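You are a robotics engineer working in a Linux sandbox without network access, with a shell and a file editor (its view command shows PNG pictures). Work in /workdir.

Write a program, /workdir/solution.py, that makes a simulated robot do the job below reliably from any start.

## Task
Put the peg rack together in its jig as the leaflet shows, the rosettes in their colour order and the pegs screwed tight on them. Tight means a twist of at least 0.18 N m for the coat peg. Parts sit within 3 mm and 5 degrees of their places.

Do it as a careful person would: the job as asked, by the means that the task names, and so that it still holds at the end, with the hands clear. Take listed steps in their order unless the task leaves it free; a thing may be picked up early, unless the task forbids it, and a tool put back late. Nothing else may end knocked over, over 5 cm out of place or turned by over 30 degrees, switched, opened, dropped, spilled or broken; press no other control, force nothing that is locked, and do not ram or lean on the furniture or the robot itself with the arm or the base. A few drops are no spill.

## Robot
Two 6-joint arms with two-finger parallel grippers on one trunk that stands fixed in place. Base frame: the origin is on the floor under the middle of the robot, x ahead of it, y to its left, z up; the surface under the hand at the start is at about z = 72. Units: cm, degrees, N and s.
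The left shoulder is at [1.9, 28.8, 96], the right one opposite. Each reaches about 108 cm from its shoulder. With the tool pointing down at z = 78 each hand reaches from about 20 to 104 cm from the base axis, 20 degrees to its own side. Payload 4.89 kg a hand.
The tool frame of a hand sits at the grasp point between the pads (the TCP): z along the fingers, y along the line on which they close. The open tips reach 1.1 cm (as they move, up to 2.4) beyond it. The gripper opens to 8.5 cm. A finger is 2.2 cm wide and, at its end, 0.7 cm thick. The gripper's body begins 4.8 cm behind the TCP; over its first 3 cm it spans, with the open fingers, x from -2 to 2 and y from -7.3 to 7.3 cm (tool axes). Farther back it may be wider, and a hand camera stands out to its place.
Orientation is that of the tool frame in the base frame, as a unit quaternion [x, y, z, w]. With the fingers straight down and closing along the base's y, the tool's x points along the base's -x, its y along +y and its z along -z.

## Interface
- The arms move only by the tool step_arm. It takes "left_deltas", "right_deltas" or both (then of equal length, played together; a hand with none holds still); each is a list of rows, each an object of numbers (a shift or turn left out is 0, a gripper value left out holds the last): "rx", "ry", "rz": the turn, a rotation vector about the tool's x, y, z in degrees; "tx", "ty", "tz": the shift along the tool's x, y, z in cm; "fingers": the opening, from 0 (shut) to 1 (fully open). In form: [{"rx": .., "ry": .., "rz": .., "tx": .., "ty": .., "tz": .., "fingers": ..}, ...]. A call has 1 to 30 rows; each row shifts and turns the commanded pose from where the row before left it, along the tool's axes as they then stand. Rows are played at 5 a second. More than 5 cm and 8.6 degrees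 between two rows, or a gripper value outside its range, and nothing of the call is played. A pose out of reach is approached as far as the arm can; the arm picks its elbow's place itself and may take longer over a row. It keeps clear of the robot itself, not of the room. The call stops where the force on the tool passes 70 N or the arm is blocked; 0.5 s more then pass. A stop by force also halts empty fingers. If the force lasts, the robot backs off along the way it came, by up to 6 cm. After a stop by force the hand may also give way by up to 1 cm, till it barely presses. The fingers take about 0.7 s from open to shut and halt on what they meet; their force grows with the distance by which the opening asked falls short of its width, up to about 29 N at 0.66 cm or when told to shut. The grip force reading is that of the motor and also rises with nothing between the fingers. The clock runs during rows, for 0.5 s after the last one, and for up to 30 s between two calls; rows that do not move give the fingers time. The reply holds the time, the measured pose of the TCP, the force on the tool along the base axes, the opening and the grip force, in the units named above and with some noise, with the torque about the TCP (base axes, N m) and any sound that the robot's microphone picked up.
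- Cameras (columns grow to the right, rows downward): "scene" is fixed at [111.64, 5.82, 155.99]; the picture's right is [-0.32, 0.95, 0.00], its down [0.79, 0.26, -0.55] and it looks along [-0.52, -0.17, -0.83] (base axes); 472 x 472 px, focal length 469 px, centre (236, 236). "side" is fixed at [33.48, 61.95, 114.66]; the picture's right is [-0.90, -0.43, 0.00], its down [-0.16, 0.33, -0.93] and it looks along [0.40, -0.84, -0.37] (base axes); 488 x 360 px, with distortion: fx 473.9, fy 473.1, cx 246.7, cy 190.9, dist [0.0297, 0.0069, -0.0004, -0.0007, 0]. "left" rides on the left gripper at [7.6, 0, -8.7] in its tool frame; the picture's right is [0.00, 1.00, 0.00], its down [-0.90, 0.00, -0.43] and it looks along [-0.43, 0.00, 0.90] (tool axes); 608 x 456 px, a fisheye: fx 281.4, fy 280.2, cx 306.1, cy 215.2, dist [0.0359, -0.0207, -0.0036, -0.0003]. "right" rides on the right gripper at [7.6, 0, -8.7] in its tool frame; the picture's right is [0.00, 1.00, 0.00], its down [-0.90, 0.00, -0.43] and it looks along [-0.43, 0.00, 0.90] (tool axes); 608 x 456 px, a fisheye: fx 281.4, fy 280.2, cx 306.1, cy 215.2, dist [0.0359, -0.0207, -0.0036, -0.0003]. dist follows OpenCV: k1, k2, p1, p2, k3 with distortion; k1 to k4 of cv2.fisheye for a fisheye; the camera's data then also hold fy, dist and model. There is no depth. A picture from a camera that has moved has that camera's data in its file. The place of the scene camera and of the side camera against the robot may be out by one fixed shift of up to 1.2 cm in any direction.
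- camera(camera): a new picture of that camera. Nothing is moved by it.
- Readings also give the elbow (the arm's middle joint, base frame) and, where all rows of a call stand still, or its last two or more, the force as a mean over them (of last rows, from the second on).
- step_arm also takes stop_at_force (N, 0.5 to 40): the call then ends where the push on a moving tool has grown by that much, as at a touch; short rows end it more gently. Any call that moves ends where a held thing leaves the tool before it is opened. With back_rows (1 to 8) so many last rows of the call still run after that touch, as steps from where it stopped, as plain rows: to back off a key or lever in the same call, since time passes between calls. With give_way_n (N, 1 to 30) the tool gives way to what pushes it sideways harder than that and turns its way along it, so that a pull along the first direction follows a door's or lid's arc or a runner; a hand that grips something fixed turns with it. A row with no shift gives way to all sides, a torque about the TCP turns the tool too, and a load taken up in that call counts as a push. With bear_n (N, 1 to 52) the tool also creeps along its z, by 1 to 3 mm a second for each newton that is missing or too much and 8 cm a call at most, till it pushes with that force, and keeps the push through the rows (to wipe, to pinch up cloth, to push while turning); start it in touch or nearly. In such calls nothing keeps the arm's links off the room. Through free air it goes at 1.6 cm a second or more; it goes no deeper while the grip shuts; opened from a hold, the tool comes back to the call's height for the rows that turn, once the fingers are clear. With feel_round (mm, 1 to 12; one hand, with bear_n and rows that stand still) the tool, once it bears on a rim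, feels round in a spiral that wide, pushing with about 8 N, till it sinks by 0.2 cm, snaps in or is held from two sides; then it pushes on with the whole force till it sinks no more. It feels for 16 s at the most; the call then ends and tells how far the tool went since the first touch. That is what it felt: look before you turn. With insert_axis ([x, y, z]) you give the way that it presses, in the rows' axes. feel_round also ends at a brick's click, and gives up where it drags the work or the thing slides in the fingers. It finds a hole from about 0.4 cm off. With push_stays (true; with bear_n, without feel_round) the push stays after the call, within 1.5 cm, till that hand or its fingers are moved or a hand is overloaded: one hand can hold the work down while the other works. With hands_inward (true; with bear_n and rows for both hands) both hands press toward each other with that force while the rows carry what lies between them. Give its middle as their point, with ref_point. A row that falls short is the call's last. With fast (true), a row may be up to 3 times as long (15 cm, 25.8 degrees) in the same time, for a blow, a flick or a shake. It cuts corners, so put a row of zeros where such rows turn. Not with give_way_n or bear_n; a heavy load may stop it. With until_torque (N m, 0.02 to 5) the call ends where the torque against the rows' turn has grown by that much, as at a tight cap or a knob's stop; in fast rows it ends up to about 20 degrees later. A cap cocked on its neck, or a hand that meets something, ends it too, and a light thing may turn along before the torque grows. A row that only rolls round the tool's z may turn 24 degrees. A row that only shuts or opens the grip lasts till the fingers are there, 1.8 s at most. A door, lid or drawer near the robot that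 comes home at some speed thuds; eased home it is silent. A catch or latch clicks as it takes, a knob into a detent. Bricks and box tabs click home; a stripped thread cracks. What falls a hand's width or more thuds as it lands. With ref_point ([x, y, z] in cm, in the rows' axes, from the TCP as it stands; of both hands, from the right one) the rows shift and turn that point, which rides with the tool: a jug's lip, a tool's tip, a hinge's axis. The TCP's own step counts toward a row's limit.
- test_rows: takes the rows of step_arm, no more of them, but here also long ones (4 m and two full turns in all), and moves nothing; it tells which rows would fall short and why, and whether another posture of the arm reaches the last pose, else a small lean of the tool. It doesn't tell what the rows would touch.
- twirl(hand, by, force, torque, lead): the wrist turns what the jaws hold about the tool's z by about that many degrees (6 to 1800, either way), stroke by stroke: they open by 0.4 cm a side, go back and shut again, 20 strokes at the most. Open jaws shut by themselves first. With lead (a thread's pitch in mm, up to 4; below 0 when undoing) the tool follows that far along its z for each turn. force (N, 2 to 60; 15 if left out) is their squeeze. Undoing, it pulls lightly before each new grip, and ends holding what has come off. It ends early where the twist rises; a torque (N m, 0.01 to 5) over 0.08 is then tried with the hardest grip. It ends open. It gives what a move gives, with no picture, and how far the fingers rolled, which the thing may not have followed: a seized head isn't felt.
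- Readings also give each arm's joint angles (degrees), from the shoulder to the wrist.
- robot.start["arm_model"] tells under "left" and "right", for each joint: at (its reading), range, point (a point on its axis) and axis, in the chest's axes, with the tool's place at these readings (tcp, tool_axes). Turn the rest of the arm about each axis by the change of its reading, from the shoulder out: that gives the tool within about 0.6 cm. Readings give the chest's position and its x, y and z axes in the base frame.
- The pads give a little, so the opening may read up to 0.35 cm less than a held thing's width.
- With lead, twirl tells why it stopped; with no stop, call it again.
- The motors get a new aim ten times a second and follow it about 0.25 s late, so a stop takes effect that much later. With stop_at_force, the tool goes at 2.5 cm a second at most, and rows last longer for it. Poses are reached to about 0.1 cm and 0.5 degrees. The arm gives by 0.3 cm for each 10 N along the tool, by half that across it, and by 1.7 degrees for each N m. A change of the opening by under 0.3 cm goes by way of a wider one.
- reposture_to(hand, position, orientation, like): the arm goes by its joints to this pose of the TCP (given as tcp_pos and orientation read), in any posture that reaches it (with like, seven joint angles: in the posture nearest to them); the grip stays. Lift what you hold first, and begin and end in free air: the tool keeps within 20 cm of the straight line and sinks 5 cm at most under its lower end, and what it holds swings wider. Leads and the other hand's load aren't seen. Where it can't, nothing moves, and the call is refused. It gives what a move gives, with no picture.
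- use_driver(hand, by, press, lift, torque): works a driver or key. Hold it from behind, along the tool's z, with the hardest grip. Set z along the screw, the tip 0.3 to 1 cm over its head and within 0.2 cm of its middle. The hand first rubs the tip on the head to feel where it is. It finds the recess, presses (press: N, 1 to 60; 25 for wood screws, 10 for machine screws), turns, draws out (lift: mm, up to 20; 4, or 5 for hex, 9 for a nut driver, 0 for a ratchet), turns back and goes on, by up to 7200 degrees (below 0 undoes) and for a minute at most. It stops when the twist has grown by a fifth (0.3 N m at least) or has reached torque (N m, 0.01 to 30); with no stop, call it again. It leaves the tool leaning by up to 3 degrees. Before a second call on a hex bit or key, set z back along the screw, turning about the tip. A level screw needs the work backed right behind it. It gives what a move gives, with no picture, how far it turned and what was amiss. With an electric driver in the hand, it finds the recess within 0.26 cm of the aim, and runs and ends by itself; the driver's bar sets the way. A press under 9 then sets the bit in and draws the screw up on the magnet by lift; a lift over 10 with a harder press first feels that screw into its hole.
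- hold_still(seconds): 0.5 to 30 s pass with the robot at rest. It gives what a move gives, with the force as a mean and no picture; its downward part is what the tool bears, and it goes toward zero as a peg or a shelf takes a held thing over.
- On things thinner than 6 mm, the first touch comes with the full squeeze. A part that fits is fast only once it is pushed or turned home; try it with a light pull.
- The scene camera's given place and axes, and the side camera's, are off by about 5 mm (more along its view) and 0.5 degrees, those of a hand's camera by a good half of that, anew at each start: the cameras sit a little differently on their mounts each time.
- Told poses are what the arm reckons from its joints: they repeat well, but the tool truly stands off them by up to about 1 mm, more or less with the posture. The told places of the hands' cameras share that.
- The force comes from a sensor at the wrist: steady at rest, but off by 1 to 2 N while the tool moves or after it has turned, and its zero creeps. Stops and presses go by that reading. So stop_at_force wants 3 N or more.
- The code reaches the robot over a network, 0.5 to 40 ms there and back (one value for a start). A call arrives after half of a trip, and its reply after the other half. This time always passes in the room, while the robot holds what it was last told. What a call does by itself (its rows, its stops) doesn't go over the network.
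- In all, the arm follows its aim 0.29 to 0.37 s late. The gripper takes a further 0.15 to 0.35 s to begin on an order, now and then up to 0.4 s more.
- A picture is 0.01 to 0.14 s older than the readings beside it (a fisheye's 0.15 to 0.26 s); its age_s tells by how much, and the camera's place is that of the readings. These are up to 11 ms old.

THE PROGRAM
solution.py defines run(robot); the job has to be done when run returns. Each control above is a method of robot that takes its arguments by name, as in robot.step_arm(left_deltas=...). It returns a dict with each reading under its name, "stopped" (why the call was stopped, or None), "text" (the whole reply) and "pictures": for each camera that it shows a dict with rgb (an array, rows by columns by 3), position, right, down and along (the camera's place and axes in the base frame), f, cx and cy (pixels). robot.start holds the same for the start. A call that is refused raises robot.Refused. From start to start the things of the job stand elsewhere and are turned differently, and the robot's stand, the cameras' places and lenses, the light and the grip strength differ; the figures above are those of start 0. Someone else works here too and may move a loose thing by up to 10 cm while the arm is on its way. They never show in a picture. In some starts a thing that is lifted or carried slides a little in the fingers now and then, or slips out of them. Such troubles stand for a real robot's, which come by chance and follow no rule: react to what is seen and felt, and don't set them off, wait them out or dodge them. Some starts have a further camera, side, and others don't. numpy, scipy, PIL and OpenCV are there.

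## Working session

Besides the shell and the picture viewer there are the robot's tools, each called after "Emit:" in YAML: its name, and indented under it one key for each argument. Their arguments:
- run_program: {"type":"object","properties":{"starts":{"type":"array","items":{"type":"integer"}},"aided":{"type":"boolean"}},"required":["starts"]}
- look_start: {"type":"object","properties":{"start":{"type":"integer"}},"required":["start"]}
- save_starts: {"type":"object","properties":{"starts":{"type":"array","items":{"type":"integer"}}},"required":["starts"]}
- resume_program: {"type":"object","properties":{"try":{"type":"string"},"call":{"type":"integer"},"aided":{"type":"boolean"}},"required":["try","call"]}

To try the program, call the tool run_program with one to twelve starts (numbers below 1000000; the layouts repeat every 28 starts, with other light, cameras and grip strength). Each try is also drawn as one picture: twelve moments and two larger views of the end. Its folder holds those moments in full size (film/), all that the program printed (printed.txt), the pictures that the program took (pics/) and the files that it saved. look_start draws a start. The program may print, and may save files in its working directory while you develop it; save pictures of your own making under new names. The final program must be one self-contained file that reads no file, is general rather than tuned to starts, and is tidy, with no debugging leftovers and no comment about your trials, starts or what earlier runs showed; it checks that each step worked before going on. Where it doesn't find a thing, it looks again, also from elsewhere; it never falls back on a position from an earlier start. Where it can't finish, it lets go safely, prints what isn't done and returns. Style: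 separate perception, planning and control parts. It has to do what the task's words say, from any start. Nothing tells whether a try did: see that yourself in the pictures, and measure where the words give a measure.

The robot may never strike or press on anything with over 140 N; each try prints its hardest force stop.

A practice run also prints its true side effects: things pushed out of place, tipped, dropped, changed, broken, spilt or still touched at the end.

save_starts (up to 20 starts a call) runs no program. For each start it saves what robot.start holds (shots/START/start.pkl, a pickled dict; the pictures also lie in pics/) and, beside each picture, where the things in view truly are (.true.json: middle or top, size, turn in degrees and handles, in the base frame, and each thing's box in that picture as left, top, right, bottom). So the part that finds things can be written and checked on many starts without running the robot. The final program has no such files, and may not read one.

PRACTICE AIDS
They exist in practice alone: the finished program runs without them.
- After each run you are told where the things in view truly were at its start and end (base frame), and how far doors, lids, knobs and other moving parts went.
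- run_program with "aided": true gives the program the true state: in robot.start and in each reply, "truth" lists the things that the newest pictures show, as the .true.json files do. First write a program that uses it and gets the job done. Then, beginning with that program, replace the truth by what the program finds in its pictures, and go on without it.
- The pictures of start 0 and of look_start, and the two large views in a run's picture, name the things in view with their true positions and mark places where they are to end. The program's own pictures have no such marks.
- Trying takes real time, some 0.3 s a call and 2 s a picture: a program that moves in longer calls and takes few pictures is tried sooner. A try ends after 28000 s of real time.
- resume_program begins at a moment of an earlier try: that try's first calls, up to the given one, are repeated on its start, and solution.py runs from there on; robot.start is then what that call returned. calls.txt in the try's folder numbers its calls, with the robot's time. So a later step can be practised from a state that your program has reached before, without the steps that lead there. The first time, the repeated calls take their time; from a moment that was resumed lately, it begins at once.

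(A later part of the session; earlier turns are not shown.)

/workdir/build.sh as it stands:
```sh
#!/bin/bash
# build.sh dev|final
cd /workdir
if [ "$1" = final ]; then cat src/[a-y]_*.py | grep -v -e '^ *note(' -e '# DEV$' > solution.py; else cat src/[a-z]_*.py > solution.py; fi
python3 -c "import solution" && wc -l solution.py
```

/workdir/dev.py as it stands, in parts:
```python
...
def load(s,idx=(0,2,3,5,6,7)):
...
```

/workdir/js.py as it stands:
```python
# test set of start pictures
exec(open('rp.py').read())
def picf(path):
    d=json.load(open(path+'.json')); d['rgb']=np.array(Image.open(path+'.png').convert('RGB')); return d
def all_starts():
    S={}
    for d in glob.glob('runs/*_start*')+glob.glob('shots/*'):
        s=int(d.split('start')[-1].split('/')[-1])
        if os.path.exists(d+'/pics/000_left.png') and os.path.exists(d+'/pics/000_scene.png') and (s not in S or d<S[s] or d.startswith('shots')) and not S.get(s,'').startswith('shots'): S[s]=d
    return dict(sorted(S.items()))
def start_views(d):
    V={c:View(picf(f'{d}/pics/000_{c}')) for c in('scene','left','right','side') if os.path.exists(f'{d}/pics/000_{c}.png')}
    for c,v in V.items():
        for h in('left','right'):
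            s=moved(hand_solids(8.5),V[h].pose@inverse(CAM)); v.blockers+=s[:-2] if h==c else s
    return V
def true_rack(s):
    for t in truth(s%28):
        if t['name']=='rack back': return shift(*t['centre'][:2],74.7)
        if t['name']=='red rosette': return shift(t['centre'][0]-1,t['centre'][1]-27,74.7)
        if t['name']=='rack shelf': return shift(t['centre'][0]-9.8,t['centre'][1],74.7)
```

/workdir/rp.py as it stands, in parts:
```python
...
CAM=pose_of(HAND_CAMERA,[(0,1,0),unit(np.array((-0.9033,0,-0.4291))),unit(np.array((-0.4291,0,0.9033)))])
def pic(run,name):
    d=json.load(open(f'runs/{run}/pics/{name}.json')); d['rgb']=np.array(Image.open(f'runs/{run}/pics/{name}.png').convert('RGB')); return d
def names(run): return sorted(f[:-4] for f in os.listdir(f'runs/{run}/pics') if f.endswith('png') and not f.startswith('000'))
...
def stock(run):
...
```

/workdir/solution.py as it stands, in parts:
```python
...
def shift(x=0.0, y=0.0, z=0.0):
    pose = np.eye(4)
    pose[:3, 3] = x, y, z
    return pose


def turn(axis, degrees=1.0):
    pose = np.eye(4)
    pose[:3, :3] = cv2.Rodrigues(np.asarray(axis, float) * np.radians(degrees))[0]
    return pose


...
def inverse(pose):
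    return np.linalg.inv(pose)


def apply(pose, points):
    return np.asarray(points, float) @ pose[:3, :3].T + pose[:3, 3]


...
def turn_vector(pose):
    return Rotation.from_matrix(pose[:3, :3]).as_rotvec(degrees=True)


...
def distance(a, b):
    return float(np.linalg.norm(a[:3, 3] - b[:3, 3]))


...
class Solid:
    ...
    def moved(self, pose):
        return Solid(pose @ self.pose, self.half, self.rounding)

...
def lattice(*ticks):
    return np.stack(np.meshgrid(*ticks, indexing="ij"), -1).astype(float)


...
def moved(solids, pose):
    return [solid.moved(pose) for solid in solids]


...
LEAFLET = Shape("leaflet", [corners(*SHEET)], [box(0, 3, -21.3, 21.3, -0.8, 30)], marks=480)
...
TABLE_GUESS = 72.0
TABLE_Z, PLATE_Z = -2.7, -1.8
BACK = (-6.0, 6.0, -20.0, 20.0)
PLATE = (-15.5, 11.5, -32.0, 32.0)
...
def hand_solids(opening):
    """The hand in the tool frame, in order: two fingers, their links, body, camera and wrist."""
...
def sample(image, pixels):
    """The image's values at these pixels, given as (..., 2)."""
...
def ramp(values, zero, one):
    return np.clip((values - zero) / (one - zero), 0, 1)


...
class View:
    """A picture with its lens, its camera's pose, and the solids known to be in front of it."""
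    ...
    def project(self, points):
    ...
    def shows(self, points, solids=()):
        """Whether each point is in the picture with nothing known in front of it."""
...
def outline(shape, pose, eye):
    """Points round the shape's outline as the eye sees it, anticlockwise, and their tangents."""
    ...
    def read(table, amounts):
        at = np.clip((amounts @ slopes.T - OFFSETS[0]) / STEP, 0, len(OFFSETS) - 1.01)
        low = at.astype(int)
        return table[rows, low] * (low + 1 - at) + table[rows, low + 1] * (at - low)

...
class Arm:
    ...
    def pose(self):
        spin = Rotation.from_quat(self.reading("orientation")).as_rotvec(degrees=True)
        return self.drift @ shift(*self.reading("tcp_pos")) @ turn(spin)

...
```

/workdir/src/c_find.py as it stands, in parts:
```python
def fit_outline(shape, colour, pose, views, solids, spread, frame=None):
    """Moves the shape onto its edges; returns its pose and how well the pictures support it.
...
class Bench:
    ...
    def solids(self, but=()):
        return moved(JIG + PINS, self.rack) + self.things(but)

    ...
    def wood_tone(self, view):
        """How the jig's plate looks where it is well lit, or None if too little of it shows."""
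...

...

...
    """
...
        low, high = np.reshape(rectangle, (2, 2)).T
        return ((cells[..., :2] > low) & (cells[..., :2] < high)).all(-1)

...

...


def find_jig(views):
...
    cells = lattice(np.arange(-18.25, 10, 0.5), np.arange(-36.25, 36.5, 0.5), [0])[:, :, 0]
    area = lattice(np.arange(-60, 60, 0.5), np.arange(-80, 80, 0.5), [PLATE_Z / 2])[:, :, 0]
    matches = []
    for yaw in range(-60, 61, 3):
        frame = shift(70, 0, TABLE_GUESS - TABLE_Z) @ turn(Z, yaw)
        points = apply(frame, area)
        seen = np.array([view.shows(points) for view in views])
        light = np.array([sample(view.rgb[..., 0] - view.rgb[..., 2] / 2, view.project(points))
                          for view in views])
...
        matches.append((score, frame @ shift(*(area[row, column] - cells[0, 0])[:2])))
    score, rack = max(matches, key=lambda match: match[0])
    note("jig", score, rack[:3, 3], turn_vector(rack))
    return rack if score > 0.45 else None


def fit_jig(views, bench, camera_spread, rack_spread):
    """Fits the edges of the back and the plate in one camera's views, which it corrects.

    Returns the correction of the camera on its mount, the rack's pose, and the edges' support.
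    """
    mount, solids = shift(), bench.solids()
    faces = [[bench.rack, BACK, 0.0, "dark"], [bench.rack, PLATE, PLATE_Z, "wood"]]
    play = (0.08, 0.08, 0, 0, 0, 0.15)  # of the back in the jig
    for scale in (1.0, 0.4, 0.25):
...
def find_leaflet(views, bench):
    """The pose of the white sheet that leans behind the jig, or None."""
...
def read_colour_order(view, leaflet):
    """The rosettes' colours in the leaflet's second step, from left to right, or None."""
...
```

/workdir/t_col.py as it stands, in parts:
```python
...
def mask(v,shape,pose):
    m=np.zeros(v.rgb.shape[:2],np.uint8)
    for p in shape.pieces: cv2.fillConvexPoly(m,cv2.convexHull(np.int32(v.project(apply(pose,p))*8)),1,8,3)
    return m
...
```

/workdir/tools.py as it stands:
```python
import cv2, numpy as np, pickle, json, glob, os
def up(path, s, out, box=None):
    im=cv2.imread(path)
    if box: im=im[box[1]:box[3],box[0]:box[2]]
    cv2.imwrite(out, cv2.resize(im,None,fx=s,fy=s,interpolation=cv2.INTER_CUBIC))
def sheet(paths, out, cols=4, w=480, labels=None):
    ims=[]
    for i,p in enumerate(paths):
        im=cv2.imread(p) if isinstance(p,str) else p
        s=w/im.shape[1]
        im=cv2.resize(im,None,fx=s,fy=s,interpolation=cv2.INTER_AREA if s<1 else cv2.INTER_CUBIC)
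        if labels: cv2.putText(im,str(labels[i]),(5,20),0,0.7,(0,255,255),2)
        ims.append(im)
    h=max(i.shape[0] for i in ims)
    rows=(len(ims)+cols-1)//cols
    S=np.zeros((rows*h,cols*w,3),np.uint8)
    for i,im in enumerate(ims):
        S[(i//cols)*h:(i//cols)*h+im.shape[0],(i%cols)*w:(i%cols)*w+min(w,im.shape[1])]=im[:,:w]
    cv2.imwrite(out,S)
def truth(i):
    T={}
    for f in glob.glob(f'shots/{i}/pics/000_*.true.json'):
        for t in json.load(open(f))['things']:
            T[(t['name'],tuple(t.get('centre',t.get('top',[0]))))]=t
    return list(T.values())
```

```bash
cd /workdir && python - <<'E'
s=open('src/c_find.py').read()
a=s.index('def find_jig(views):'); b=s.index('def fit_jig(')
print(s[a:b])
new='''def jig_likeness(plan, seen, cells):
    """Per place in a plan view, how well a window of these cells of the rack's frame shows the jig.

    The jig is a bright plate, with the dark back on it and the dark table on three sides of it.
    """
    def covered(rectangle):
        low, high = np.reshape(rectangle, (2, 2)).T
        return ((cells[..., :2] > low) & (cells[..., :2] < high)).all(-1)

    def mean_over(image, mask):
        return cv2.matchTemplate(np.float32(image), np.float32(mask / mask.sum()), cv2.TM_CCORR)

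    x, y, plate = cells[..., 0], cells[..., 1], covered(PLATE) & ~covered(BACK)
    contrasts = mean_over(plan, plate) - [
        mean_over(plan, dark) for dark in (covered(BACK), x < PLATE[0], y < PLATE[2], y > PLATE[3])]
    all_round = ramp(contrasts.min(0) / (np.abs(contrasts.mean(0)) + 0.01), 0, 0.3)
    match = cv2.matchTemplate(np.float32(plan), np.float32(plate), cv2.TM_CCOEFF_NORMED)
    return np.where(mean_over(seen, plate) > 0.5, match * all_round, 0)


def find_jig(views):
    """The rack's rough pose, from the views laid over one another on the table, or None."""
    cells = lattice(np.arange(-18.25, 10, 0.5), np.arange(-36.25, 36.5, 0.5), [0])[:, :, 0]
    area = lattice(np.arange(-60, 60, 0.5), np.arange(-80, 80, 0.5), [PLATE_Z / 2])[:, :, 0]
    matches = []
    for yaw in range(-60, 61, 3):
        frame = shift(70, 0, TABLE_GUESS - TABLE_Z) @ turn(Z, yaw)
        points = apply(frame, area)
        seen = np.array([view.shows(points) for view in views])
        light = np.array([sample(view.rgb[..., 0] - view.rgb[..., 2] / 2, view.project(points))
                          for view in views])
        plan = np.sqrt(np.maximum((light * seen).sum(0) / (seen.sum(0) + 0.01), 0))
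        _, score, _, (column, row) = cv2.minMaxLoc(jig_likeness(plan, seen.any(0), cells))
        matches.append((score, frame @ shift(*(area[row, column] - cells[0, 0])[:2])))
    score, rack = max(matches, key=lambda match: match[0])
    note("jig", score, rack[:3, 3], turn_vector(rack))
    return rack if score > 0.45 else None


'''
open('src/c_find.py','w').write(s[:a]+new+s[b:])
E
cat > t_lf3.py <<'E'
exec(open('js.py').read())
LOG=[]
def note(*a,**k): LOG.append(a)
runs={}
for d in sorted(glob.glob('runs/0*_start*')):
    r=d[5:]; s=int(r.split('start')[1])
    if r[:3] in ('021','022','023','024','025','026','027','028','029','030','031','034') and len(names(r))>12 and names(r)[0]=='003_left': runs.setdefault(s,r)
_fj=find_jig
for s,r in list(runs.items())[int(sys.argv[1])::2]:
    find_jig=lambda V:true_rack(s)
    b,V,m=stock(r); LOG.clear(); p=find_leaflet(V,b)
    if p is None: print(r,'NONE',LOG[-1]); continue
    n=sorted(int(v.shows(outline(LEAFLET,p,v.pose[:3,3])[0],b.solids()).sum()) for v in V)
    txt='%s %.2f %s vis %s'%(r,LOG[-1][1],six(inverse(b.rack)@p)[[0,1,5]],n[-3:])
    for nm in names(r)[10:70]:
        d=pic(r,nm)
        if 'left' in nm and d['along'][2]>-.44 and d['position'][2]>100:
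            v=View(d); v.blockers=moved(hand_solids(8.5),v.pose@inverse(CAM))[:-2]; v.pose=v.pose@m['left']; v.wood=b.wood_tone(v)
            if v.wood is None: v.wood=V[4].wood
            q,su=fit_outline(LEAFLET,'paper',p,[v],[],(.4,.4,0,0,0,1)); o=read_colour_order(v,q)
            txt+=' | sheet %.2f moved %.2f %s %s'%(su,distance(p,q),o and ''.join(c[0] for c in o),[round(float(x),2) for x in LOG[-1][1:] if isinstance(x,(float,np.floating))]); break
    print(txt,flush=True)
E
./build.sh final; awk 'length>100' solution.py | wc -l
export OMP_NUM_THREADS=1 OPENBLAS_NUM_THREADS=1; time (timeout 560 python t_lf3.py 0 > tmp/l0.txt 2>&1 & timeout 560 python t_lf3.py 1 > tmp/l1.txt 2>&1; wait); cat tmp/l0.txt tmp/l1.txt > tmp/l.txt; wc -l tmp/l.txt; grep -c rygb tmp/l.txt; grep -v rygb tmp/l.txt | head; sort -k2 -n tmp/l.txt | head -8; grep 1034 tmp/l.txt
```

```text
def find_jig(views):
    """The rack's rough pose: a bright plate with the dark back on it, on a dark table."""
    def covered(rectangle, cells):
        low, high = np.reshape(rectangle, (2, 2)).T
        return ((cells[..., :2] > low) & (cells[..., :2] < high)).all(-1)

    cells = lattice(np.arange(-18.25, 10, 0.5), np.arange(-36.25, 36.5, 0.5), [0])[:, :, 0]
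    pattern = np.float32(covered(PLATE, cells) & ~covered(BACK, cells))
    area = lattice(np.arange(-60, 60, 0.5), np.arange(-80, 80, 0.5), [PLATE_Z / 2])[:, :, 0]
    matches = []
    for yaw in range(-60, 61, 3):
        frame = shift(70, 0, TABLE_GUESS - TABLE_Z) @ turn(Z, yaw)
        points = apply(frame, area)
        seen = np.array([view.shows(points) for view in views])
        light = np.array([sample(view.rgb[..., 0] - view.rgb[..., 2] / 2, view.project(points))
                          for view in views])
        plan = np.float32(np.sqrt(np.abs((light * seen).sum(0) / (seen.sum(0) + 0.01))))
        in_view = cv2.matchTemplate(np.float32(seen.any(0)), pattern / pattern.sum(), cv2.TM_CCORR)
        _, score, _, (column, row) = cv2.minMaxLoc(
            np.where(in_view > 0.5, cv2.matchTemplate(plan, pattern, cv2.TM_CCOEFF_NORMED), 0))
        matches.append((score, frame @ shift(*(area[row, column] - cells[0, 0])[:2])))
    score, rack = max(matches, key=lambda match: match[0])
    note("jig", score, rack[:3, 3], turn_vector(rack))
    return rack if score > 0.45 else None



1974 solution.py
0
77 tmp/l.txt
0
021_start1000 0.59 [14.85 12.5   1.07] vis [78, 88, 144]
021_start1002 0.68 [17.81 10.63  0.89] vis [136, 139, 224]
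021_start1004 0.56 [13.7   7.18 -0.32] vis [60, 81, 108]
021_start1006 0.50 [13.04  5.54 -0.13] vis [67, 79, 100]
022_start400 0.61 [13.4  13.03  0.48] vis [68, 85, 145]
022_start402 0.59 [16.44  7.02  4.94] vis [135, 143, 225]
022_start404 0.50 [13.58  6.04  0.59] vis [69, 79, 104]
022_start406 0.59 [16.49 10.58  0.58] vis [130, 143, 224]
023_start410 0.56 [14.22  8.12  1.83] vis [55, 84, 122]
023_start412 0.57 [14.81 12.48  0.91] vis [72, 83, 140]
021_start1003 0.31 [15.37 12.3   3.72] vis [116, 128, 234]
023_start415 0.32 [15.61 12.23  4.37] vis [130, 130, 237]
030_start450 0.32 [15.21  5.46  6.14] vis [83, 129, 227]
026_start1010 0.33 [16.77  6.29  0.54] vis [134, 163, 213]
022_start403 0.34 [15.23  5.54  5.75] vis [85, 107, 198]
031_start1027 0.34 [15.48  7.62  4.48] vis [102, 125, 222]
021_start1001 0.35 [17.08  7.64 -1.49] vis [140, 154, 215]
023_start413 0.35 [17.14  7.65 -1.28] vis [139, 150, 218]
034_start1034 0.54 [13.    5.52 -0.16] vis [66, 78, 98]
real	4m53.703s
user	9m1.920s
sys	0m6.599s
```

```bash
cd /workdir && grep -c NONE tmp/l.txt; sed -i "s/d\['position'\]\[2\]>100/d['position'][2]>95/" t_lf3.py && export OMP_NUM_THREADS=1 OPENBLAS_NUM_THREADS=1; (timeout 540 python t_lf3.py 0 > tmp/l0.txt 2>&1 & timeout 540 python t_lf3.py 1 > tmp/l1.txt 2>&1; wait); cat tmp/l0.txt tmp/l1.txt > tmp/l.txt; wc -l tmp/l.txt; grep -c rygb tmp/l.txt; grep -v rygb tmp/l.txt | head -5; cut -d'|' -f2 tmp/l.txt | grep sheet | sort -k2 -n | head -3; cut -d'|' -f2 tmp/l.txt | grep sheet | sort -k4 -n | tail -3;  cut -d'|' -f2 tmp/l.txt | grep sheet | tr -d '[],' | sort -k6 -n | head -4; cut -d'|' -f2 tmp/l.txt | grep sheet | tr -d '[],' | sort -k7 -n | tail -3
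```

```text
0
77 tmp/l.txt
76
034_start1034 0.54 [13.    5.52 -0.16] vis [66, 78, 98]
 sheet 0.30 moved 0.32 rygb [0.29, 0.0]
 sheet 0.31 moved 0.30 rygb [0.3, 0.01]
 sheet 0.32 moved 0.33 rygb [0.29, 0.0]
 sheet 0.55 moved 0.68 rygb [0.31, 0.0]
 sheet 0.39 moved 1.20 rygb [0.25, 0.0]
 sheet 0.34 moved 1.24 rygb [0.28, 0.01]
 sheet 0.56 moved 0.10 rygb 0.14 0.0
 sheet 0.65 moved 0.17 rygb 0.2 0.0
 sheet 0.55 moved 0.07 rygb 0.21 0.0
 sheet 0.56 moved 0.20 rygb 0.22 0.0
 sheet 0.66 moved 0.19 rygb 0.28 0.01
 sheet 0.66 moved 0.25 rygb 0.3 0.01
 sheet 0.68 moved 0.18 rygb 0.32 0.01
```

```bash
cd /workdir && cat > t_j4.py <<'E'
exec(open('js.py').read())
S=all_starts()
for s in (1058,110,2010,1014,207,297):
    r=find_jig(list(start_views(S[s]).values())); print(s,six(inverse(true_rack(s))@r))
b,V,m=stock('034_start1036')
E
OMP_NUM_THREADS=1 python t_j4.py
```

```text
jig 0.64 [62.75  6.25 74.7 ] [0. 0. 0.]
1058 [-0.75 -0.75  0.    0.    0.    0.  ]
jig 0.6 [63.25 -2.75 74.7 ] [0. 0. 0.]
110 [-0.25  0.25  0.    0.    0.    0.  ]
jig 0.63 [63.25  7.75 74.7 ] [0. 0. 0.]
2010 [-0.25  0.75  0.    0.    0.    0.  ]
jig 0.75 [63.75  6.75 74.7 ] [0. 0. 0.]
1014 [ 0.25 -0.25  0.    0.    0.    0.  ]
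jig 0.56 [68.25  1.75 74.7 ] [0. 0. 0.]
207 [-0.25 -0.25  0.    0.    0.    0.  ]
jig 0.58 [67.75  7.25 74.7 ] [0. 0. 0.]
297 [-0.75  0.25  0.    0.    0.    0.  ]
jig 0.71 [73.75 -8.25 74.7 ] [0. 0. 0.]
```

```bash
cd /workdir && ./build.sh final; grep -cE "note\(|DEV|open\(|truth" solution.py; cp -r src tmp/src_v035; cp solution.py tmp/solution_v035.py
```

```text
1974 solution.py
0
```

Emit:
run_program:
  starts: [1058,1034,1037,1038,1039,1040,1041,1042]

```text
start 1058: the program ran to its end; ended at 603 s after 309 calls; force stops 0; side effects: none; picture: runs/036_start1058/film.png
truly, at the start (base frame, cm): red rosette middle [64.5, 34.0, 74.3], turned -90.0 degrees; yellow rosette middle [52.5, 34.0, 74.3], turned -90.0 degrees; green rosette middle [70.5, 34.0, 74.3], turned -90.0 degrees; blue rosette middle [58.5, 34.0, 74.3], turned -90.0 degrees; shelf bracket middle [51.5, 16.0, 76.5], turned -90.0 degrees; shelf bracket middle [51.5, 7.0, 76.5], turned -90.0 degrees; shelf bracket middle [51.5, -2.0, 76.5], turned -90.0 degrees; rack shelf middle [73.3, 7.0, 77.1], turned -90.0 degrees; coat peg middle [50.9, -15.4, 75.7], turned 76.0 degrees; coat peg middle [53.5, -20.9, 75.7], turned 38.0 degrees; coat peg middle [65.7, -23.6, 75.7], turned -32.0 degrees; coat peg middle [79.2, -11.7, 74.8], turned -2.0 degrees; sanding block middle [75.0, 46.5, 73.5], turned -2.0 degrees; small scrubbing brush middle [74.5, 54.3, 73.7], turned 2.0 degrees; rack back middle [63.5, 7.0, 74.7], turned -90.0 degrees; rack jig middle [61.5, 7.0, 73.3], turned -90.0 degrees
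truly, at the end (base frame, cm): red rosette middle [60.7, 20.5, 75.1], turned -92.0 degrees; yellow rosette middle [60.7, 12.5, 75.1], turned -91.0 degrees; green rosette middle [60.7, 1.6, 75.1], turned -90.0 degrees; blue rosette middle [60.7, -6.5, 75.1], turned -90.0 degrees; shelf bracket middle [64.7, 25.1, 76.9], turned 0.0 degrees; shelf bracket middle [64.7, 7.0, 76.9], turned 0.0 degrees; shelf bracket middle [64.7, -10.9, 76.9], turned 1.0 degrees; rack shelf middle [67.6, 7.1, 77.5], turned -90.0 degrees; coat peg middle [60.7, 20.6, 78.3], turned 63.0 degrees; coat peg middle [60.7, 1.6, 78.3], turned 23.0 degrees; coat peg middle [60.7, -6.4, 78.3], turned -47.0 degrees; coat peg middle [60.7, 12.6, 78.3], turned -20.0 degrees; sanding block middle [75.0, 46.5, 73.5], turned -2.0 degrees; small scrubbing brush middle [74.5, 54.3, 73.7], turned 2.0 degrees; tin of wax middle [75.5, -43.0, 74.0], turned -90.0 degrees; rack back middle [63.5, 7.1, 74.7], turned -90.0 degrees
A peg is screwed on with 0.28 N m.
A peg is screwed on with 0.24 N m.
A peg is screwed on with 0.26 N m.
A peg is screwed on with 0.26 N m.
The rack is assembled.

start 1034: the program ran to its end; ended at 627 s after 320 calls; force stops 0; side effects: none; picture: runs/036_start1034/film.png
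truly, at the start (base frame, cm): red rosette middle [64.5, 24.0, 74.3], turned -90.0 degrees; yellow rosette middle [52.5, 24.0, 74.3], turned -90.0 degrees; green rosette middle [70.5, 24.0, 74.3], turned -90.0 degrees; blue rosette middle [58.5, 24.0, 74.3], turned -90.0 degrees; shelf bracket middle [51.5, 6.0, 76.5], turned -90.0 degrees; shelf bracket middle [51.5, -3.0, 76.5], turned -90.0 degrees; shelf bracket middle [51.5, -12.0, 76.5], turned -90.0 degrees; rack shelf middle [73.3, -3.0, 77.1], turned -90.0 degrees; coat peg middle [59.0, -32.7, 75.7], turned 70.0 degrees; coat peg middle [47.0, -24.1, 74.8], turned 121.0 degrees; coat peg middle [66.2, -37.1, 73.5], turned -12.0 degrees; coat peg middle [72.4, -27.7, 75.7], turned -80.0 degrees; sanding block middle [75.0, 36.5, 73.5], turned -2.0 degrees; rack back middle [63.5, -3.0, 74.7], turned -90.0 degrees; rack jig middle [61.5, -3.0, 73.3], turned -90.0 degrees; small scrubbing brush middle [74.5, 44.3, 73.7], turned 2.0 degrees
truly, at the end (base frame, cm): red rosette middle [60.8, 10.5, 75.1], turned -90.0 degrees; yellow rosette middle [60.7, 2.5, 75.1], turned -92.0 degrees; green rosette middle [60.7, -8.5, 75.1], turned -90.0 degrees; blue rosette middle [60.8, -16.5, 75.1], turned -90.0 degrees; shelf bracket middle [64.8, 15.0, 76.9], turned 0.0 degrees; shelf bracket middle [64.7, -20.9, 76.9], turned 1.0 degrees; shelf bracket middle [64.7, -3.0, 76.9], turned 0.0 degrees; rack shelf middle [67.7, -3.0, 77.5], turned -90.0 degrees; coat peg middle [60.7, 2.6, 78.3], turned 53.0 degrees; coat peg middle [60.7, 10.6, 78.3], turned 105.0 degrees; coat peg middle [60.7, -16.4, 78.3], turned -69.0 degrees; coat peg middle [60.7, -8.4, 78.3], turned -143.0 degrees; sanding block middle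 [75.0, 36.5, 73.5], turned -2.0 degrees; small scrubbing brush middle [74.5, 44.3, 73.7], turned 2.0 degrees; tin of wax middle [75.5, -53.0, 74.0], turned -90.0 degrees; rack back middle [63.5, -2.9, 74.7], turned -90.0 degrees
truly, parts that move: mist button slides from 0 (shut) to 5 (open) mm: -0 at the start, -0 to -0 on the way, -0 at the end
A peg is screwed on with 0.26 N m.
A peg is screwed on with 0.28 N m.
A peg is screwed on with 0.26 N m.
A peg is screwed on with 0.28 N m.
The rack is assembled.

start 1037: the program ran to its end; ended at 820 s after 400 calls; force stops 0; side effects: none; picture: runs/036_start1037/film.png
truly, at the start (base frame, cm): red rosette middle [79.5, 34.0, 74.3], turned -90.0 degrees; yellow rosette middle [67.5, 34.0, 74.3], turned -90.0 degrees; green rosette middle [85.5, 34.0, 74.3], turned -90.0 degrees; blue rosette middle [73.5, 34.0, 74.3], turned -90.0 degrees; shelf bracket middle [66.5, 16.0, 76.5], turned -90.0 degrees; shelf bracket middle [66.5, 7.0, 76.5], turned -90.0 degrees; shelf bracket middle [66.5, -2.0, 76.5], turned -90.0 degrees; rack shelf middle [88.3, 7.0, 77.1], turned -90.0 degrees; coat peg middle [86.1, -15.9, 75.7], turned -2.0 degrees; coat peg middle [77.4, -19.6, 75.7], turned -64.0 degrees; coat peg middle [65.1, -11.0, 75.7], turned 5.0 degrees; coat peg middle [98.5, -15.6, 74.8], turned -84.0 degrees; sanding block middle [90.0, 46.5, 73.5], turned -2.0 degrees; small scrubbing brush middle [89.5, 54.3, 73.7], turned 2.0 degrees; rack back middle [78.5, 7.0, 74.7], turned -90.0 degrees; rack jig middle [76.5, 7.0, 73.3], turned -90.0 degrees
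truly, at the end (base frame, cm): red rosette middle [75.7, 20.6, 75.1], turned -90.0 degrees; yellow rosette middle [75.6, 12.7, 75.1], turned -89.0 degrees; green rosette middle [75.6, 1.7, 75.1], turned -90.0 degrees; blue rosette middle [75.7, -6.3, 75.1], turned -90.0 degrees; shelf bracket middle [79.6, 25.2, 76.9], turned 0.0 degrees; shelf bracket middle [79.6, 7.1, 76.9], turned 0.0 degrees; shelf bracket middle [79.6, -10.9, 76.9], turned 0.0 degrees; rack shelf middle [82.6, 7.1, 77.5], turned -90.0 degrees; coat peg middle [75.6, 1.6, 78.3], turned -64.0 degrees; coat peg middle [75.6, 12.6, 78.3], turned -82.0 degrees; coat peg middle [75.6, 20.6, 78.3], turned -38.0 degrees; coat peg middle [75.6, -6.4, 78.3], turned -114.0 degrees; sanding block middle [90.0, 46.5, 73.5], turned -2.0 degrees; small scrubbing brush middle [89.5, 54.3, 73.7], turned 2.0 degrees; rack back middle [78.4, 7.1, 74.7], turned -90.0 degrees; tin of wax middle [90.5, -43.0, 74.0], turned -90.0 degrees
truly, parts that move: mist button slides from 0 (shut) to 5 (open) mm: -0 at the start, -0 to -0 on the way, -0 at the end
A peg is screwed on with 0.26 N m.
A peg is screwed on with 0.22 N m.
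A peg is screwed on with 0.24 N m.
A peg is screwed on with 0.24 N m.
Trouble: the bracket slipped out of the fingers.
The rack is assembled.

start 1038: the program ran to its end; ended at 602 s after 297 calls; force stops 0; side effects: none; picture: runs/036_start1038/film.png
truly, at the start (base frame, cm): red rosette middle [79.5, 29.0, 74.3], turned -90.0 degrees; yellow rosette middle [67.5, 29.0, 74.3], turned -90.0 degrees; green rosette middle [85.5, 29.0, 74.3], turned -90.0 degrees; blue rosette middle [73.5, 29.0, 74.3], turned -90.0 degrees; shelf bracket middle [66.5, 11.0, 76.5], turned -90.0 degrees; shelf bracket middle [66.5, 2.0, 76.5], turned -90.0 degrees; shelf bracket middle [66.5, -7.0, 76.5], turned -90.0 degrees; rack shelf middle [88.3, 2.0, 77.1], turned -90.0 degrees; coat peg middle [88.2, -28.7, 75.7], turned 81.0 degrees; coat peg middle [71.4, -27.6, 75.7], turned -56.0 degrees; coat peg middle [62.1, -26.8, 74.8], turned -109.0 degrees; coat peg middle [84.5, -39.1, 74.8], turned 42.0 degrees; sanding block middle [90.0, 41.5, 73.5], turned -2.0 degrees; small scrubbing brush middle [89.5, 49.3, 73.7], turned 2.0 degrees; rack back middle [78.5, 2.0, 74.7], turned -90.0 degrees; rack jig middle [76.5, 2.0, 73.3], turned -90.0 degrees
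truly, at the end (base frame, cm): red rosette middle [75.8, 15.6, 75.1], turned -90.0 degrees; yellow rosette middle [75.8, 7.6, 75.1], turned -91.0 degrees; green rosette middle [75.7, -3.4, 75.1], turned -89.0 degrees; blue rosette middle [75.8, -11.4, 75.1], turned -90.0 degrees; shelf bracket middle [79.7, 20.1, 76.9], turned 0.0 degrees; shelf bracket middle [79.7, -15.9, 76.9], turned 1.0 degrees; shelf bracket middle [79.7, 2.1, 76.9], turned 0.0 degrees; rack shelf middle [82.7, 2.1, 77.5], turned -90.0 degrees; coat peg middle [75.7, -3.4, 78.3], turned 65.0 degrees; coat peg middle [75.7, 7.6, 78.3], turned -74.0 degrees; coat peg middle [75.7, 15.6, 78.3], turned -124.0 degrees; coat peg middle [75.7, -11.4, 78.3], turned 25.0 degrees; sanding block middle [90.0, 41.5, 73.5], turned -2.0 degrees; small scrubbing brush middle [89.5, 49.3, 73.7], turned 2.0 degrees; rack back middle [78.5, 2.1, 74.7], turned -90.0 degrees; tin of wax middle [90.5, -48.0, 74.0], turned -90.0 degrees
A peg is screwed on with 0.28 N m.
A peg is screwed on with 0.28 N m.
A peg is screwed on with 0.28 N m.
A peg is screwed on with 0.28 N m.
The rack is assembled.

start 1039: the program ran to its end; ended at 633 s after 318 calls; force stops 0; side effects: none; picture: runs/036_start1039/film.png
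truly, at the start (base frame, cm): red rosette middle [84.5, 29.0, 74.3], turned -90.0 degrees; yellow rosette middle [72.5, 29.0, 74.3], turned -90.0 degrees; green rosette middle [90.5, 29.0, 74.3], turned -90.0 degrees; blue rosette middle [78.5, 29.0, 74.3], turned -90.0 degrees; shelf bracket middle [71.5, 11.0, 76.5], turned -90.0 degrees; shelf bracket middle [71.5, 2.0, 76.5], turned -90.0 degrees; shelf bracket middle [71.5, -7.0, 76.5], turned -90.0 degrees; rack shelf middle [93.3, 2.0, 77.1], turned -90.0 degrees; coat peg middle [73.8, -18.3, 75.7], turned 55.0 degrees; coat peg middle [84.4, -30.9, 74.8], turned -131.0 degrees; coat peg middle [90.6, -26.9, 75.7], turned 60.0 degrees; coat peg middle [91.1, -36.0, 74.8], turned 67.0 degrees; rack jig middle [81.5, 2.0, 73.3], turned -90.0 degrees; rack back middle [83.5, 2.0, 74.7], turned -90.0 degrees
truly, at the end (base frame, cm): red rosette middle [80.8, 15.4, 75.1], turned -91.0 degrees; yellow rosette middle [80.8, 7.5, 75.1], turned -90.0 degrees; green rosette middle [80.7, -3.6, 75.1], turned -91.0 degrees; blue rosette middle [80.8, -11.5, 75.1], turned -90.0 degrees; shelf bracket middle [84.8, 19.9, 76.9], turned 0.0 degrees; shelf bracket middle [84.8, 2.0, 76.9], turned 0.0 degrees; shelf bracket middle [84.7, -16.1, 76.9], turned 0.0 degrees; rack shelf middle [87.7, 1.9, 77.5], turned -90.0 degrees; coat peg middle [80.8, 15.4, 78.3], turned 46.0 degrees; coat peg middle [80.7, -3.6, 78.3], turned -149.0 degrees; coat peg middle [80.7, 7.4, 78.3], turned 43.0 degrees; coat peg middle [80.7, -11.6, 78.3], turned 53.0 degrees; sanding block middle [95.0, 41.5, 73.5], turned -2.0 degrees; small scrubbing brush middle [94.5, 49.3, 73.7], turned 2.0 degrees; tin of wax middle [95.5, -48.0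, 74.0], turned -90.0 degrees; rack back middle [83.5, 1.9, 74.7], turned -90.0 degrees
truly, parts that move: mist button slides from 0 (shut) to 5 (open) mm: -0 at the start, -0 to -0 on the way, -0 at the end
A peg is screwed on with 0.28 N m.
A peg is screwed on with 0.26 N m.
A peg is screwed on with 0.28 N m.
A peg is screwed on with 0.28 N m.
The rack is assembled.

start 1040: the program ran to its end; ended at 504 s after 270 calls; force stops 0; side effects: none; picture: runs/036_start1040/film.png
truly, at the start (base frame, cm): red rosette middle [79.5, 29.0, 74.3], turned -90.0 degrees; yellow rosette middle [67.5, 29.0, 74.3], turned -90.0 degrees; green rosette middle [85.5, 29.0, 74.3], turned -90.0 degrees; blue rosette middle [73.5, 29.0, 74.3], turned -90.0 degrees; shelf bracket middle [66.5, 11.0, 76.5], turned -90.0 degrees; shelf bracket middle [66.5, 2.0, 76.5], turned -90.0 degrees; shelf bracket middle [66.5, -7.0, 76.5], turned -90.0 degrees; rack shelf middle [88.3, 2.0, 77.1], turned -90.0 degrees; coat peg middle [63.5, -20.7, 75.7], turned -72.0 degrees; coat peg middle [74.8, -21.2, 75.7], turned -153.0 degrees; coat peg middle [84.4, -24.8, 75.7], turned 16.0 degrees; coat peg middle [88.8, -34.6, 74.8], turned 70.0 degrees; rack back middle [78.5, 2.0, 74.7], turned -90.0 degrees; rack jig middle [76.5, 2.0, 73.3], turned -90.0 degrees
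truly, at the end (base frame, cm): red rosette middle [75.8, 15.5, 75.1], turned -91.0 degrees; yellow rosette middle [75.8, 7.5, 75.1], turned -90.0 degrees; green rosette middle [75.8, -3.4, 75.1], turned -91.0 degrees; blue rosette middle [75.8, -11.5, 75.1], turned -90.0 degrees; shelf bracket middle [66.5, 11.0, 76.5], turned -90.0 degrees; shelf bracket middle [66.5, 2.0, 76.5], turned -90.0 degrees; shelf bracket middle [66.5, -7.0, 76.5], turned -90.0 degrees; rack shelf middle [88.3, 2.0, 77.1], turned -90.0 degrees; coat peg middle [75.8, 15.6, 78.3], turned -88.0 degrees; coat peg middle [75.8, 7.6, 78.3], turned -167.0 degrees; coat peg middle [75.8, -3.4, 78.3], turned 4.0 degrees; coat peg middle [109.9, -49.5, 73.2], turned -111.0 degrees; sanding block middle [90.0, 41.5, 73.5], turned -2.0 degrees; small scrubbing brush middle [89.5, 49.3, 73.7], turned 2.0 degrees; tin of wax middle [90.5, -48.0, 74.0], turned -90.0 degrees; rack back middle [78.6, 2.1, 74.7], turned -90.0 degrees
truly, parts that move: mist button slides from 0 (shut) to 5 (open) mm: -0 at the start, -0 to -0 on the way, -0 at the end; spray cleaner trigger turns from 0 (shut) to 20 (open) degrees: -0 at the start, -0 to -0 on the way, -0 at the end
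A peg is screwed on with 0.28 N m.
A peg is screwed on with 0.28 N m.
A peg is screwed on with 0.28 N m.
Trouble: the peg slipped out of the fingers.
Giving up: the peg could not be found.
Not done: peg, bracket, bracket, bracket, shelf.

start 1041: the program ran to its end; ended at 608 s after 309 calls; force stops 0; side effects: none; picture: runs/036_start1041/film.png
truly, at the start (base frame, cm): red rosette middle [74.5, 24.0, 74.3], turned -90.0 degrees; yellow rosette middle [62.5, 24.0, 74.3], turned -90.0 degrees; green rosette middle [80.5, 24.0, 74.3], turned -90.0 degrees; blue rosette middle [68.5, 24.0, 74.3], turned -90.0 degrees; shelf bracket middle [61.5, 6.0, 76.5], turned -90.0 degrees; shelf bracket middle [61.5, -3.0, 76.5], turned -90.0 degrees; shelf bracket middle [61.5, -12.0, 76.5], turned -90.0 degrees; rack shelf middle [83.3, -3.0, 77.1], turned -90.0 degrees; coat peg middle [59.7, -36.3, 74.8], turned -43.0 degrees; coat peg middle [67.0, -37.0, 73.5], turned 4.0 degrees; coat peg middle [80.6, -28.6, 75.7], turned 87.0 degrees; coat peg middle [79.6, -34.2, 75.7], turned 108.0 degrees; rack back middle [73.5, -3.0, 74.7], turned -90.0 degrees; rack jig middle [71.5, -3.0, 73.3], turned -90.0 degrees; sanding block middle [85.0, 36.5, 73.5], turned -2.0 degrees; rack leaflet middle [97.7, 5.8, 86.2], turned -84.0 degrees
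truly, at the end (base frame, cm): red rosette middle [70.7, 10.6, 75.1], turned -90.0 degrees; yellow rosette middle [70.7, 2.6, 75.1], turned -90.0 degrees; green rosette middle [70.7, -8.5, 75.1], turned -89.0 degrees; blue rosette middle [70.7, -16.4, 75.1], turned -90.0 degrees; shelf bracket middle [74.7, 15.0, 76.9], turned -1.0 degrees; shelf bracket middle [74.7, -21.0, 76.9], turned 0.0 degrees; shelf bracket middle [74.7, -2.9, 76.9], turned 0.0 degrees; rack shelf middle [77.6, -3.0, 77.5], turned -90.0 degrees; coat peg middle [70.7, -8.4, 78.3], turned -57.0 degrees; coat peg middle [70.7, -16.4, 78.3], turned -161.0 degrees; coat peg middle [70.7, 10.6, 78.3], turned 42.0 degrees; coat peg middle [70.7, 2.6, 78.3], turned 91.0 degrees; sanding block middle [85.0, 36.5, 73.5], turned -2.0 degrees; small scrubbing brush middle [84.5, 44.3, 73.7], turned 2.0 degrees; tin of wax middle [85.5, -53.0, 74.0], turned -90.0 degrees; rack back middle [73.5, -2.9, 74.7], turned -90.0 degrees
truly, parts that move: mist button slides from 0 (shut) to 5 (open) mm: -0 at the start, -0 to -0 on the way, -0 at the end
A peg is screwed on with 0.28 N m.
A peg is screwed on with 0.28 N m.
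A peg is screwed on with 0.28 N m.
A peg is screwed on with 0.28 N m.
The rack is assembled.

start 1042: the program ran to its end; ended at 629 s after 312 calls; force stops 0; side effects: none; picture: runs/036_start1042/film.png
truly, at the start (base frame, cm): red rosette middle [64.5, 34.0, 74.3], turned -90.0 degrees; yellow rosette middle [52.5, 34.0, 74.3], turned -90.0 degrees; green rosette middle [70.5, 34.0, 74.3], turned -90.0 degrees; blue rosette middle [58.5, 34.0, 74.3], turned -90.0 degrees; shelf bracket middle [51.5, 16.0, 76.5], turned -90.0 degrees; shelf bracket middle [51.5, 7.0, 76.5], turned -90.0 degrees; shelf bracket middle [51.5, -2.0, 76.5], turned -90.0 degrees; rack shelf middle [73.3, 7.0, 77.1], turned -90.0 degrees; coat peg middle [47.8, -25.8, 74.8], turned -118.0 degrees; coat peg middle [55.1, -19.5, 75.7], turned -105.0 degrees; coat peg middle [48.3, -13.7, 75.7], turned 28.0 degrees; coat peg middle [71.9, -24.0, 75.7], turned 38.0 degrees; sanding block middle [75.0, 46.5, 73.5], turned -2.0 degrees; small scrubbing brush middle [74.5, 54.3, 73.7], turned 2.0 degrees; rack back middle [63.5, 7.0, 74.7], turned -90.0 degrees; rack jig middle [61.5, 7.0, 73.3], turned -90.0 degrees
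truly, at the end (base frame, cm): red rosette middle [60.8, 20.5, 75.1], turned -91.0 degrees; yellow rosette middle [60.7, 12.6, 75.1], turned -90.0 degrees; green rosette middle [60.7, 1.6, 75.1], turned -91.0 degrees; blue rosette middle [60.8, -6.4, 75.1], turned -90.0 degrees; shelf bracket middle [64.7, 25.1, 76.9], turned 0.0 degrees; shelf bracket middle [64.7, 7.1, 76.9], turned 1.0 degrees; shelf bracket middle [64.7, -11.0, 76.9], turned 0.0 degrees; rack shelf middle [67.7, 7.1, 77.5], turned -90.0 degrees; coat peg middle [60.7, -6.4, 78.3], turned -131.0 degrees; coat peg middle [60.7, 12.6, 78.3], turned -117.0 degrees; coat peg middle [60.7, 20.6, 78.3], turned 16.0 degrees; coat peg middle [60.7, 1.6, 78.3], turned 24.0 degrees; sanding block middle [75.0, 46.5, 73.5], turned -2.0 degrees; small scrubbing brush middle [74.5, 54.3, 73.7], turned 2.0 degrees; tin of wax middle [75.5, -43.0, 74.0], turned -90.0 degrees; rack back middle [63.5, 7.1, 74.7], turned -90.0 degrees
truly, parts that move: mist button slides from 0 (shut) to 5 (open) mm: -0 at the start, -0 to -0 on the way, -0 at the end
A peg is screwed on with 0.26 N m.
A peg is screwed on with 0.26 N m.
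A peg is screwed on with 0.26 N m.
A peg is screwed on with 0.28 N m.
The rack is assembled.
```

```bash
cd /workdir; sed -n 200,235p runs/036_start1040/calls.txt | tr '\n' ';'; python - <<'E'
from tools import sheet; import glob,json
F=sorted(glob.glob('runs/036_start1040/pics/*.png'))
i=[k for k,f in enumerate(F)]
print([(f[-13:-4].strip('/'),[round(x) for x in json.load(open(f[:-3]+'json'))['position']]) for f in F[-56:-36]])
G=F[-50:-40]+[f for f in F[-40:-20] if 'right' in f][:10]
sheet(G,'tmp/o.png',5,380,[f[-13:-4] for f in G])
E
```

```text
200 416.3 s step_arm;201 417.6 s step_arm;202 418.6 s step_arm;203 420.5 s step_arm;204 422.0 s step_arm;205 422.0 s camera;206 423.8 s step_arm;207 423.8 s camera;208 425.7 s step_arm;209 425.7 s camera;210 429.3 s step_arm;211 429.4 s camera;212 429.5 s camera;213 431.6 s step_arm;214 431.6 s camera;215 431.8 s camera;216 434.1 s step_arm;217 434.1 s camera;218 434.2 s camera;219 436.6 s step_arm;220 436.6 s camera;221 436.7 s camera;222 438.9 s step_arm;223 438.9 s camera;224 439.0 s camera;225 446.6 s step_arm;226 446.6 s camera;227 446.7 s camera;228 449.9 s step_arm;229 449.9 s camera;230 450.0 s camera;231 453.2 s step_arm;232 453.2 s camera;233 453.3 s camera;234 456.4 s step_arm;235 456.5 s camera;[('116_left', [56, -21, 93]), ('124_left', [68, 15, 92]), ('125_right', [76, -14, 89]), ('152_left', [83, 18, 95]), ('155_right', [67, -21, 93]), ('163_right', [68, 8, 93]), ('164_left', [68, 36, 89]), ('189_right', [80, 14, 95]), ('193_right', [77, -24, 93]), ('200_right', [68, -3, 92]), ('201_left', [76, 25, 89]), ('226_right', [80, 3, 95]), ('229_right', [81, -34, 92]), ('239_right', [75, -34, 97]), ('241_right', [84, -27, 97]), ('243_right', [84, -41, 98]), ('245_left', [57, 15, 98]), ('246_right', [57, -11, 98]), ('248_left',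 [60, 31, 98]), ('249_right', [60, -27, 98])]
```

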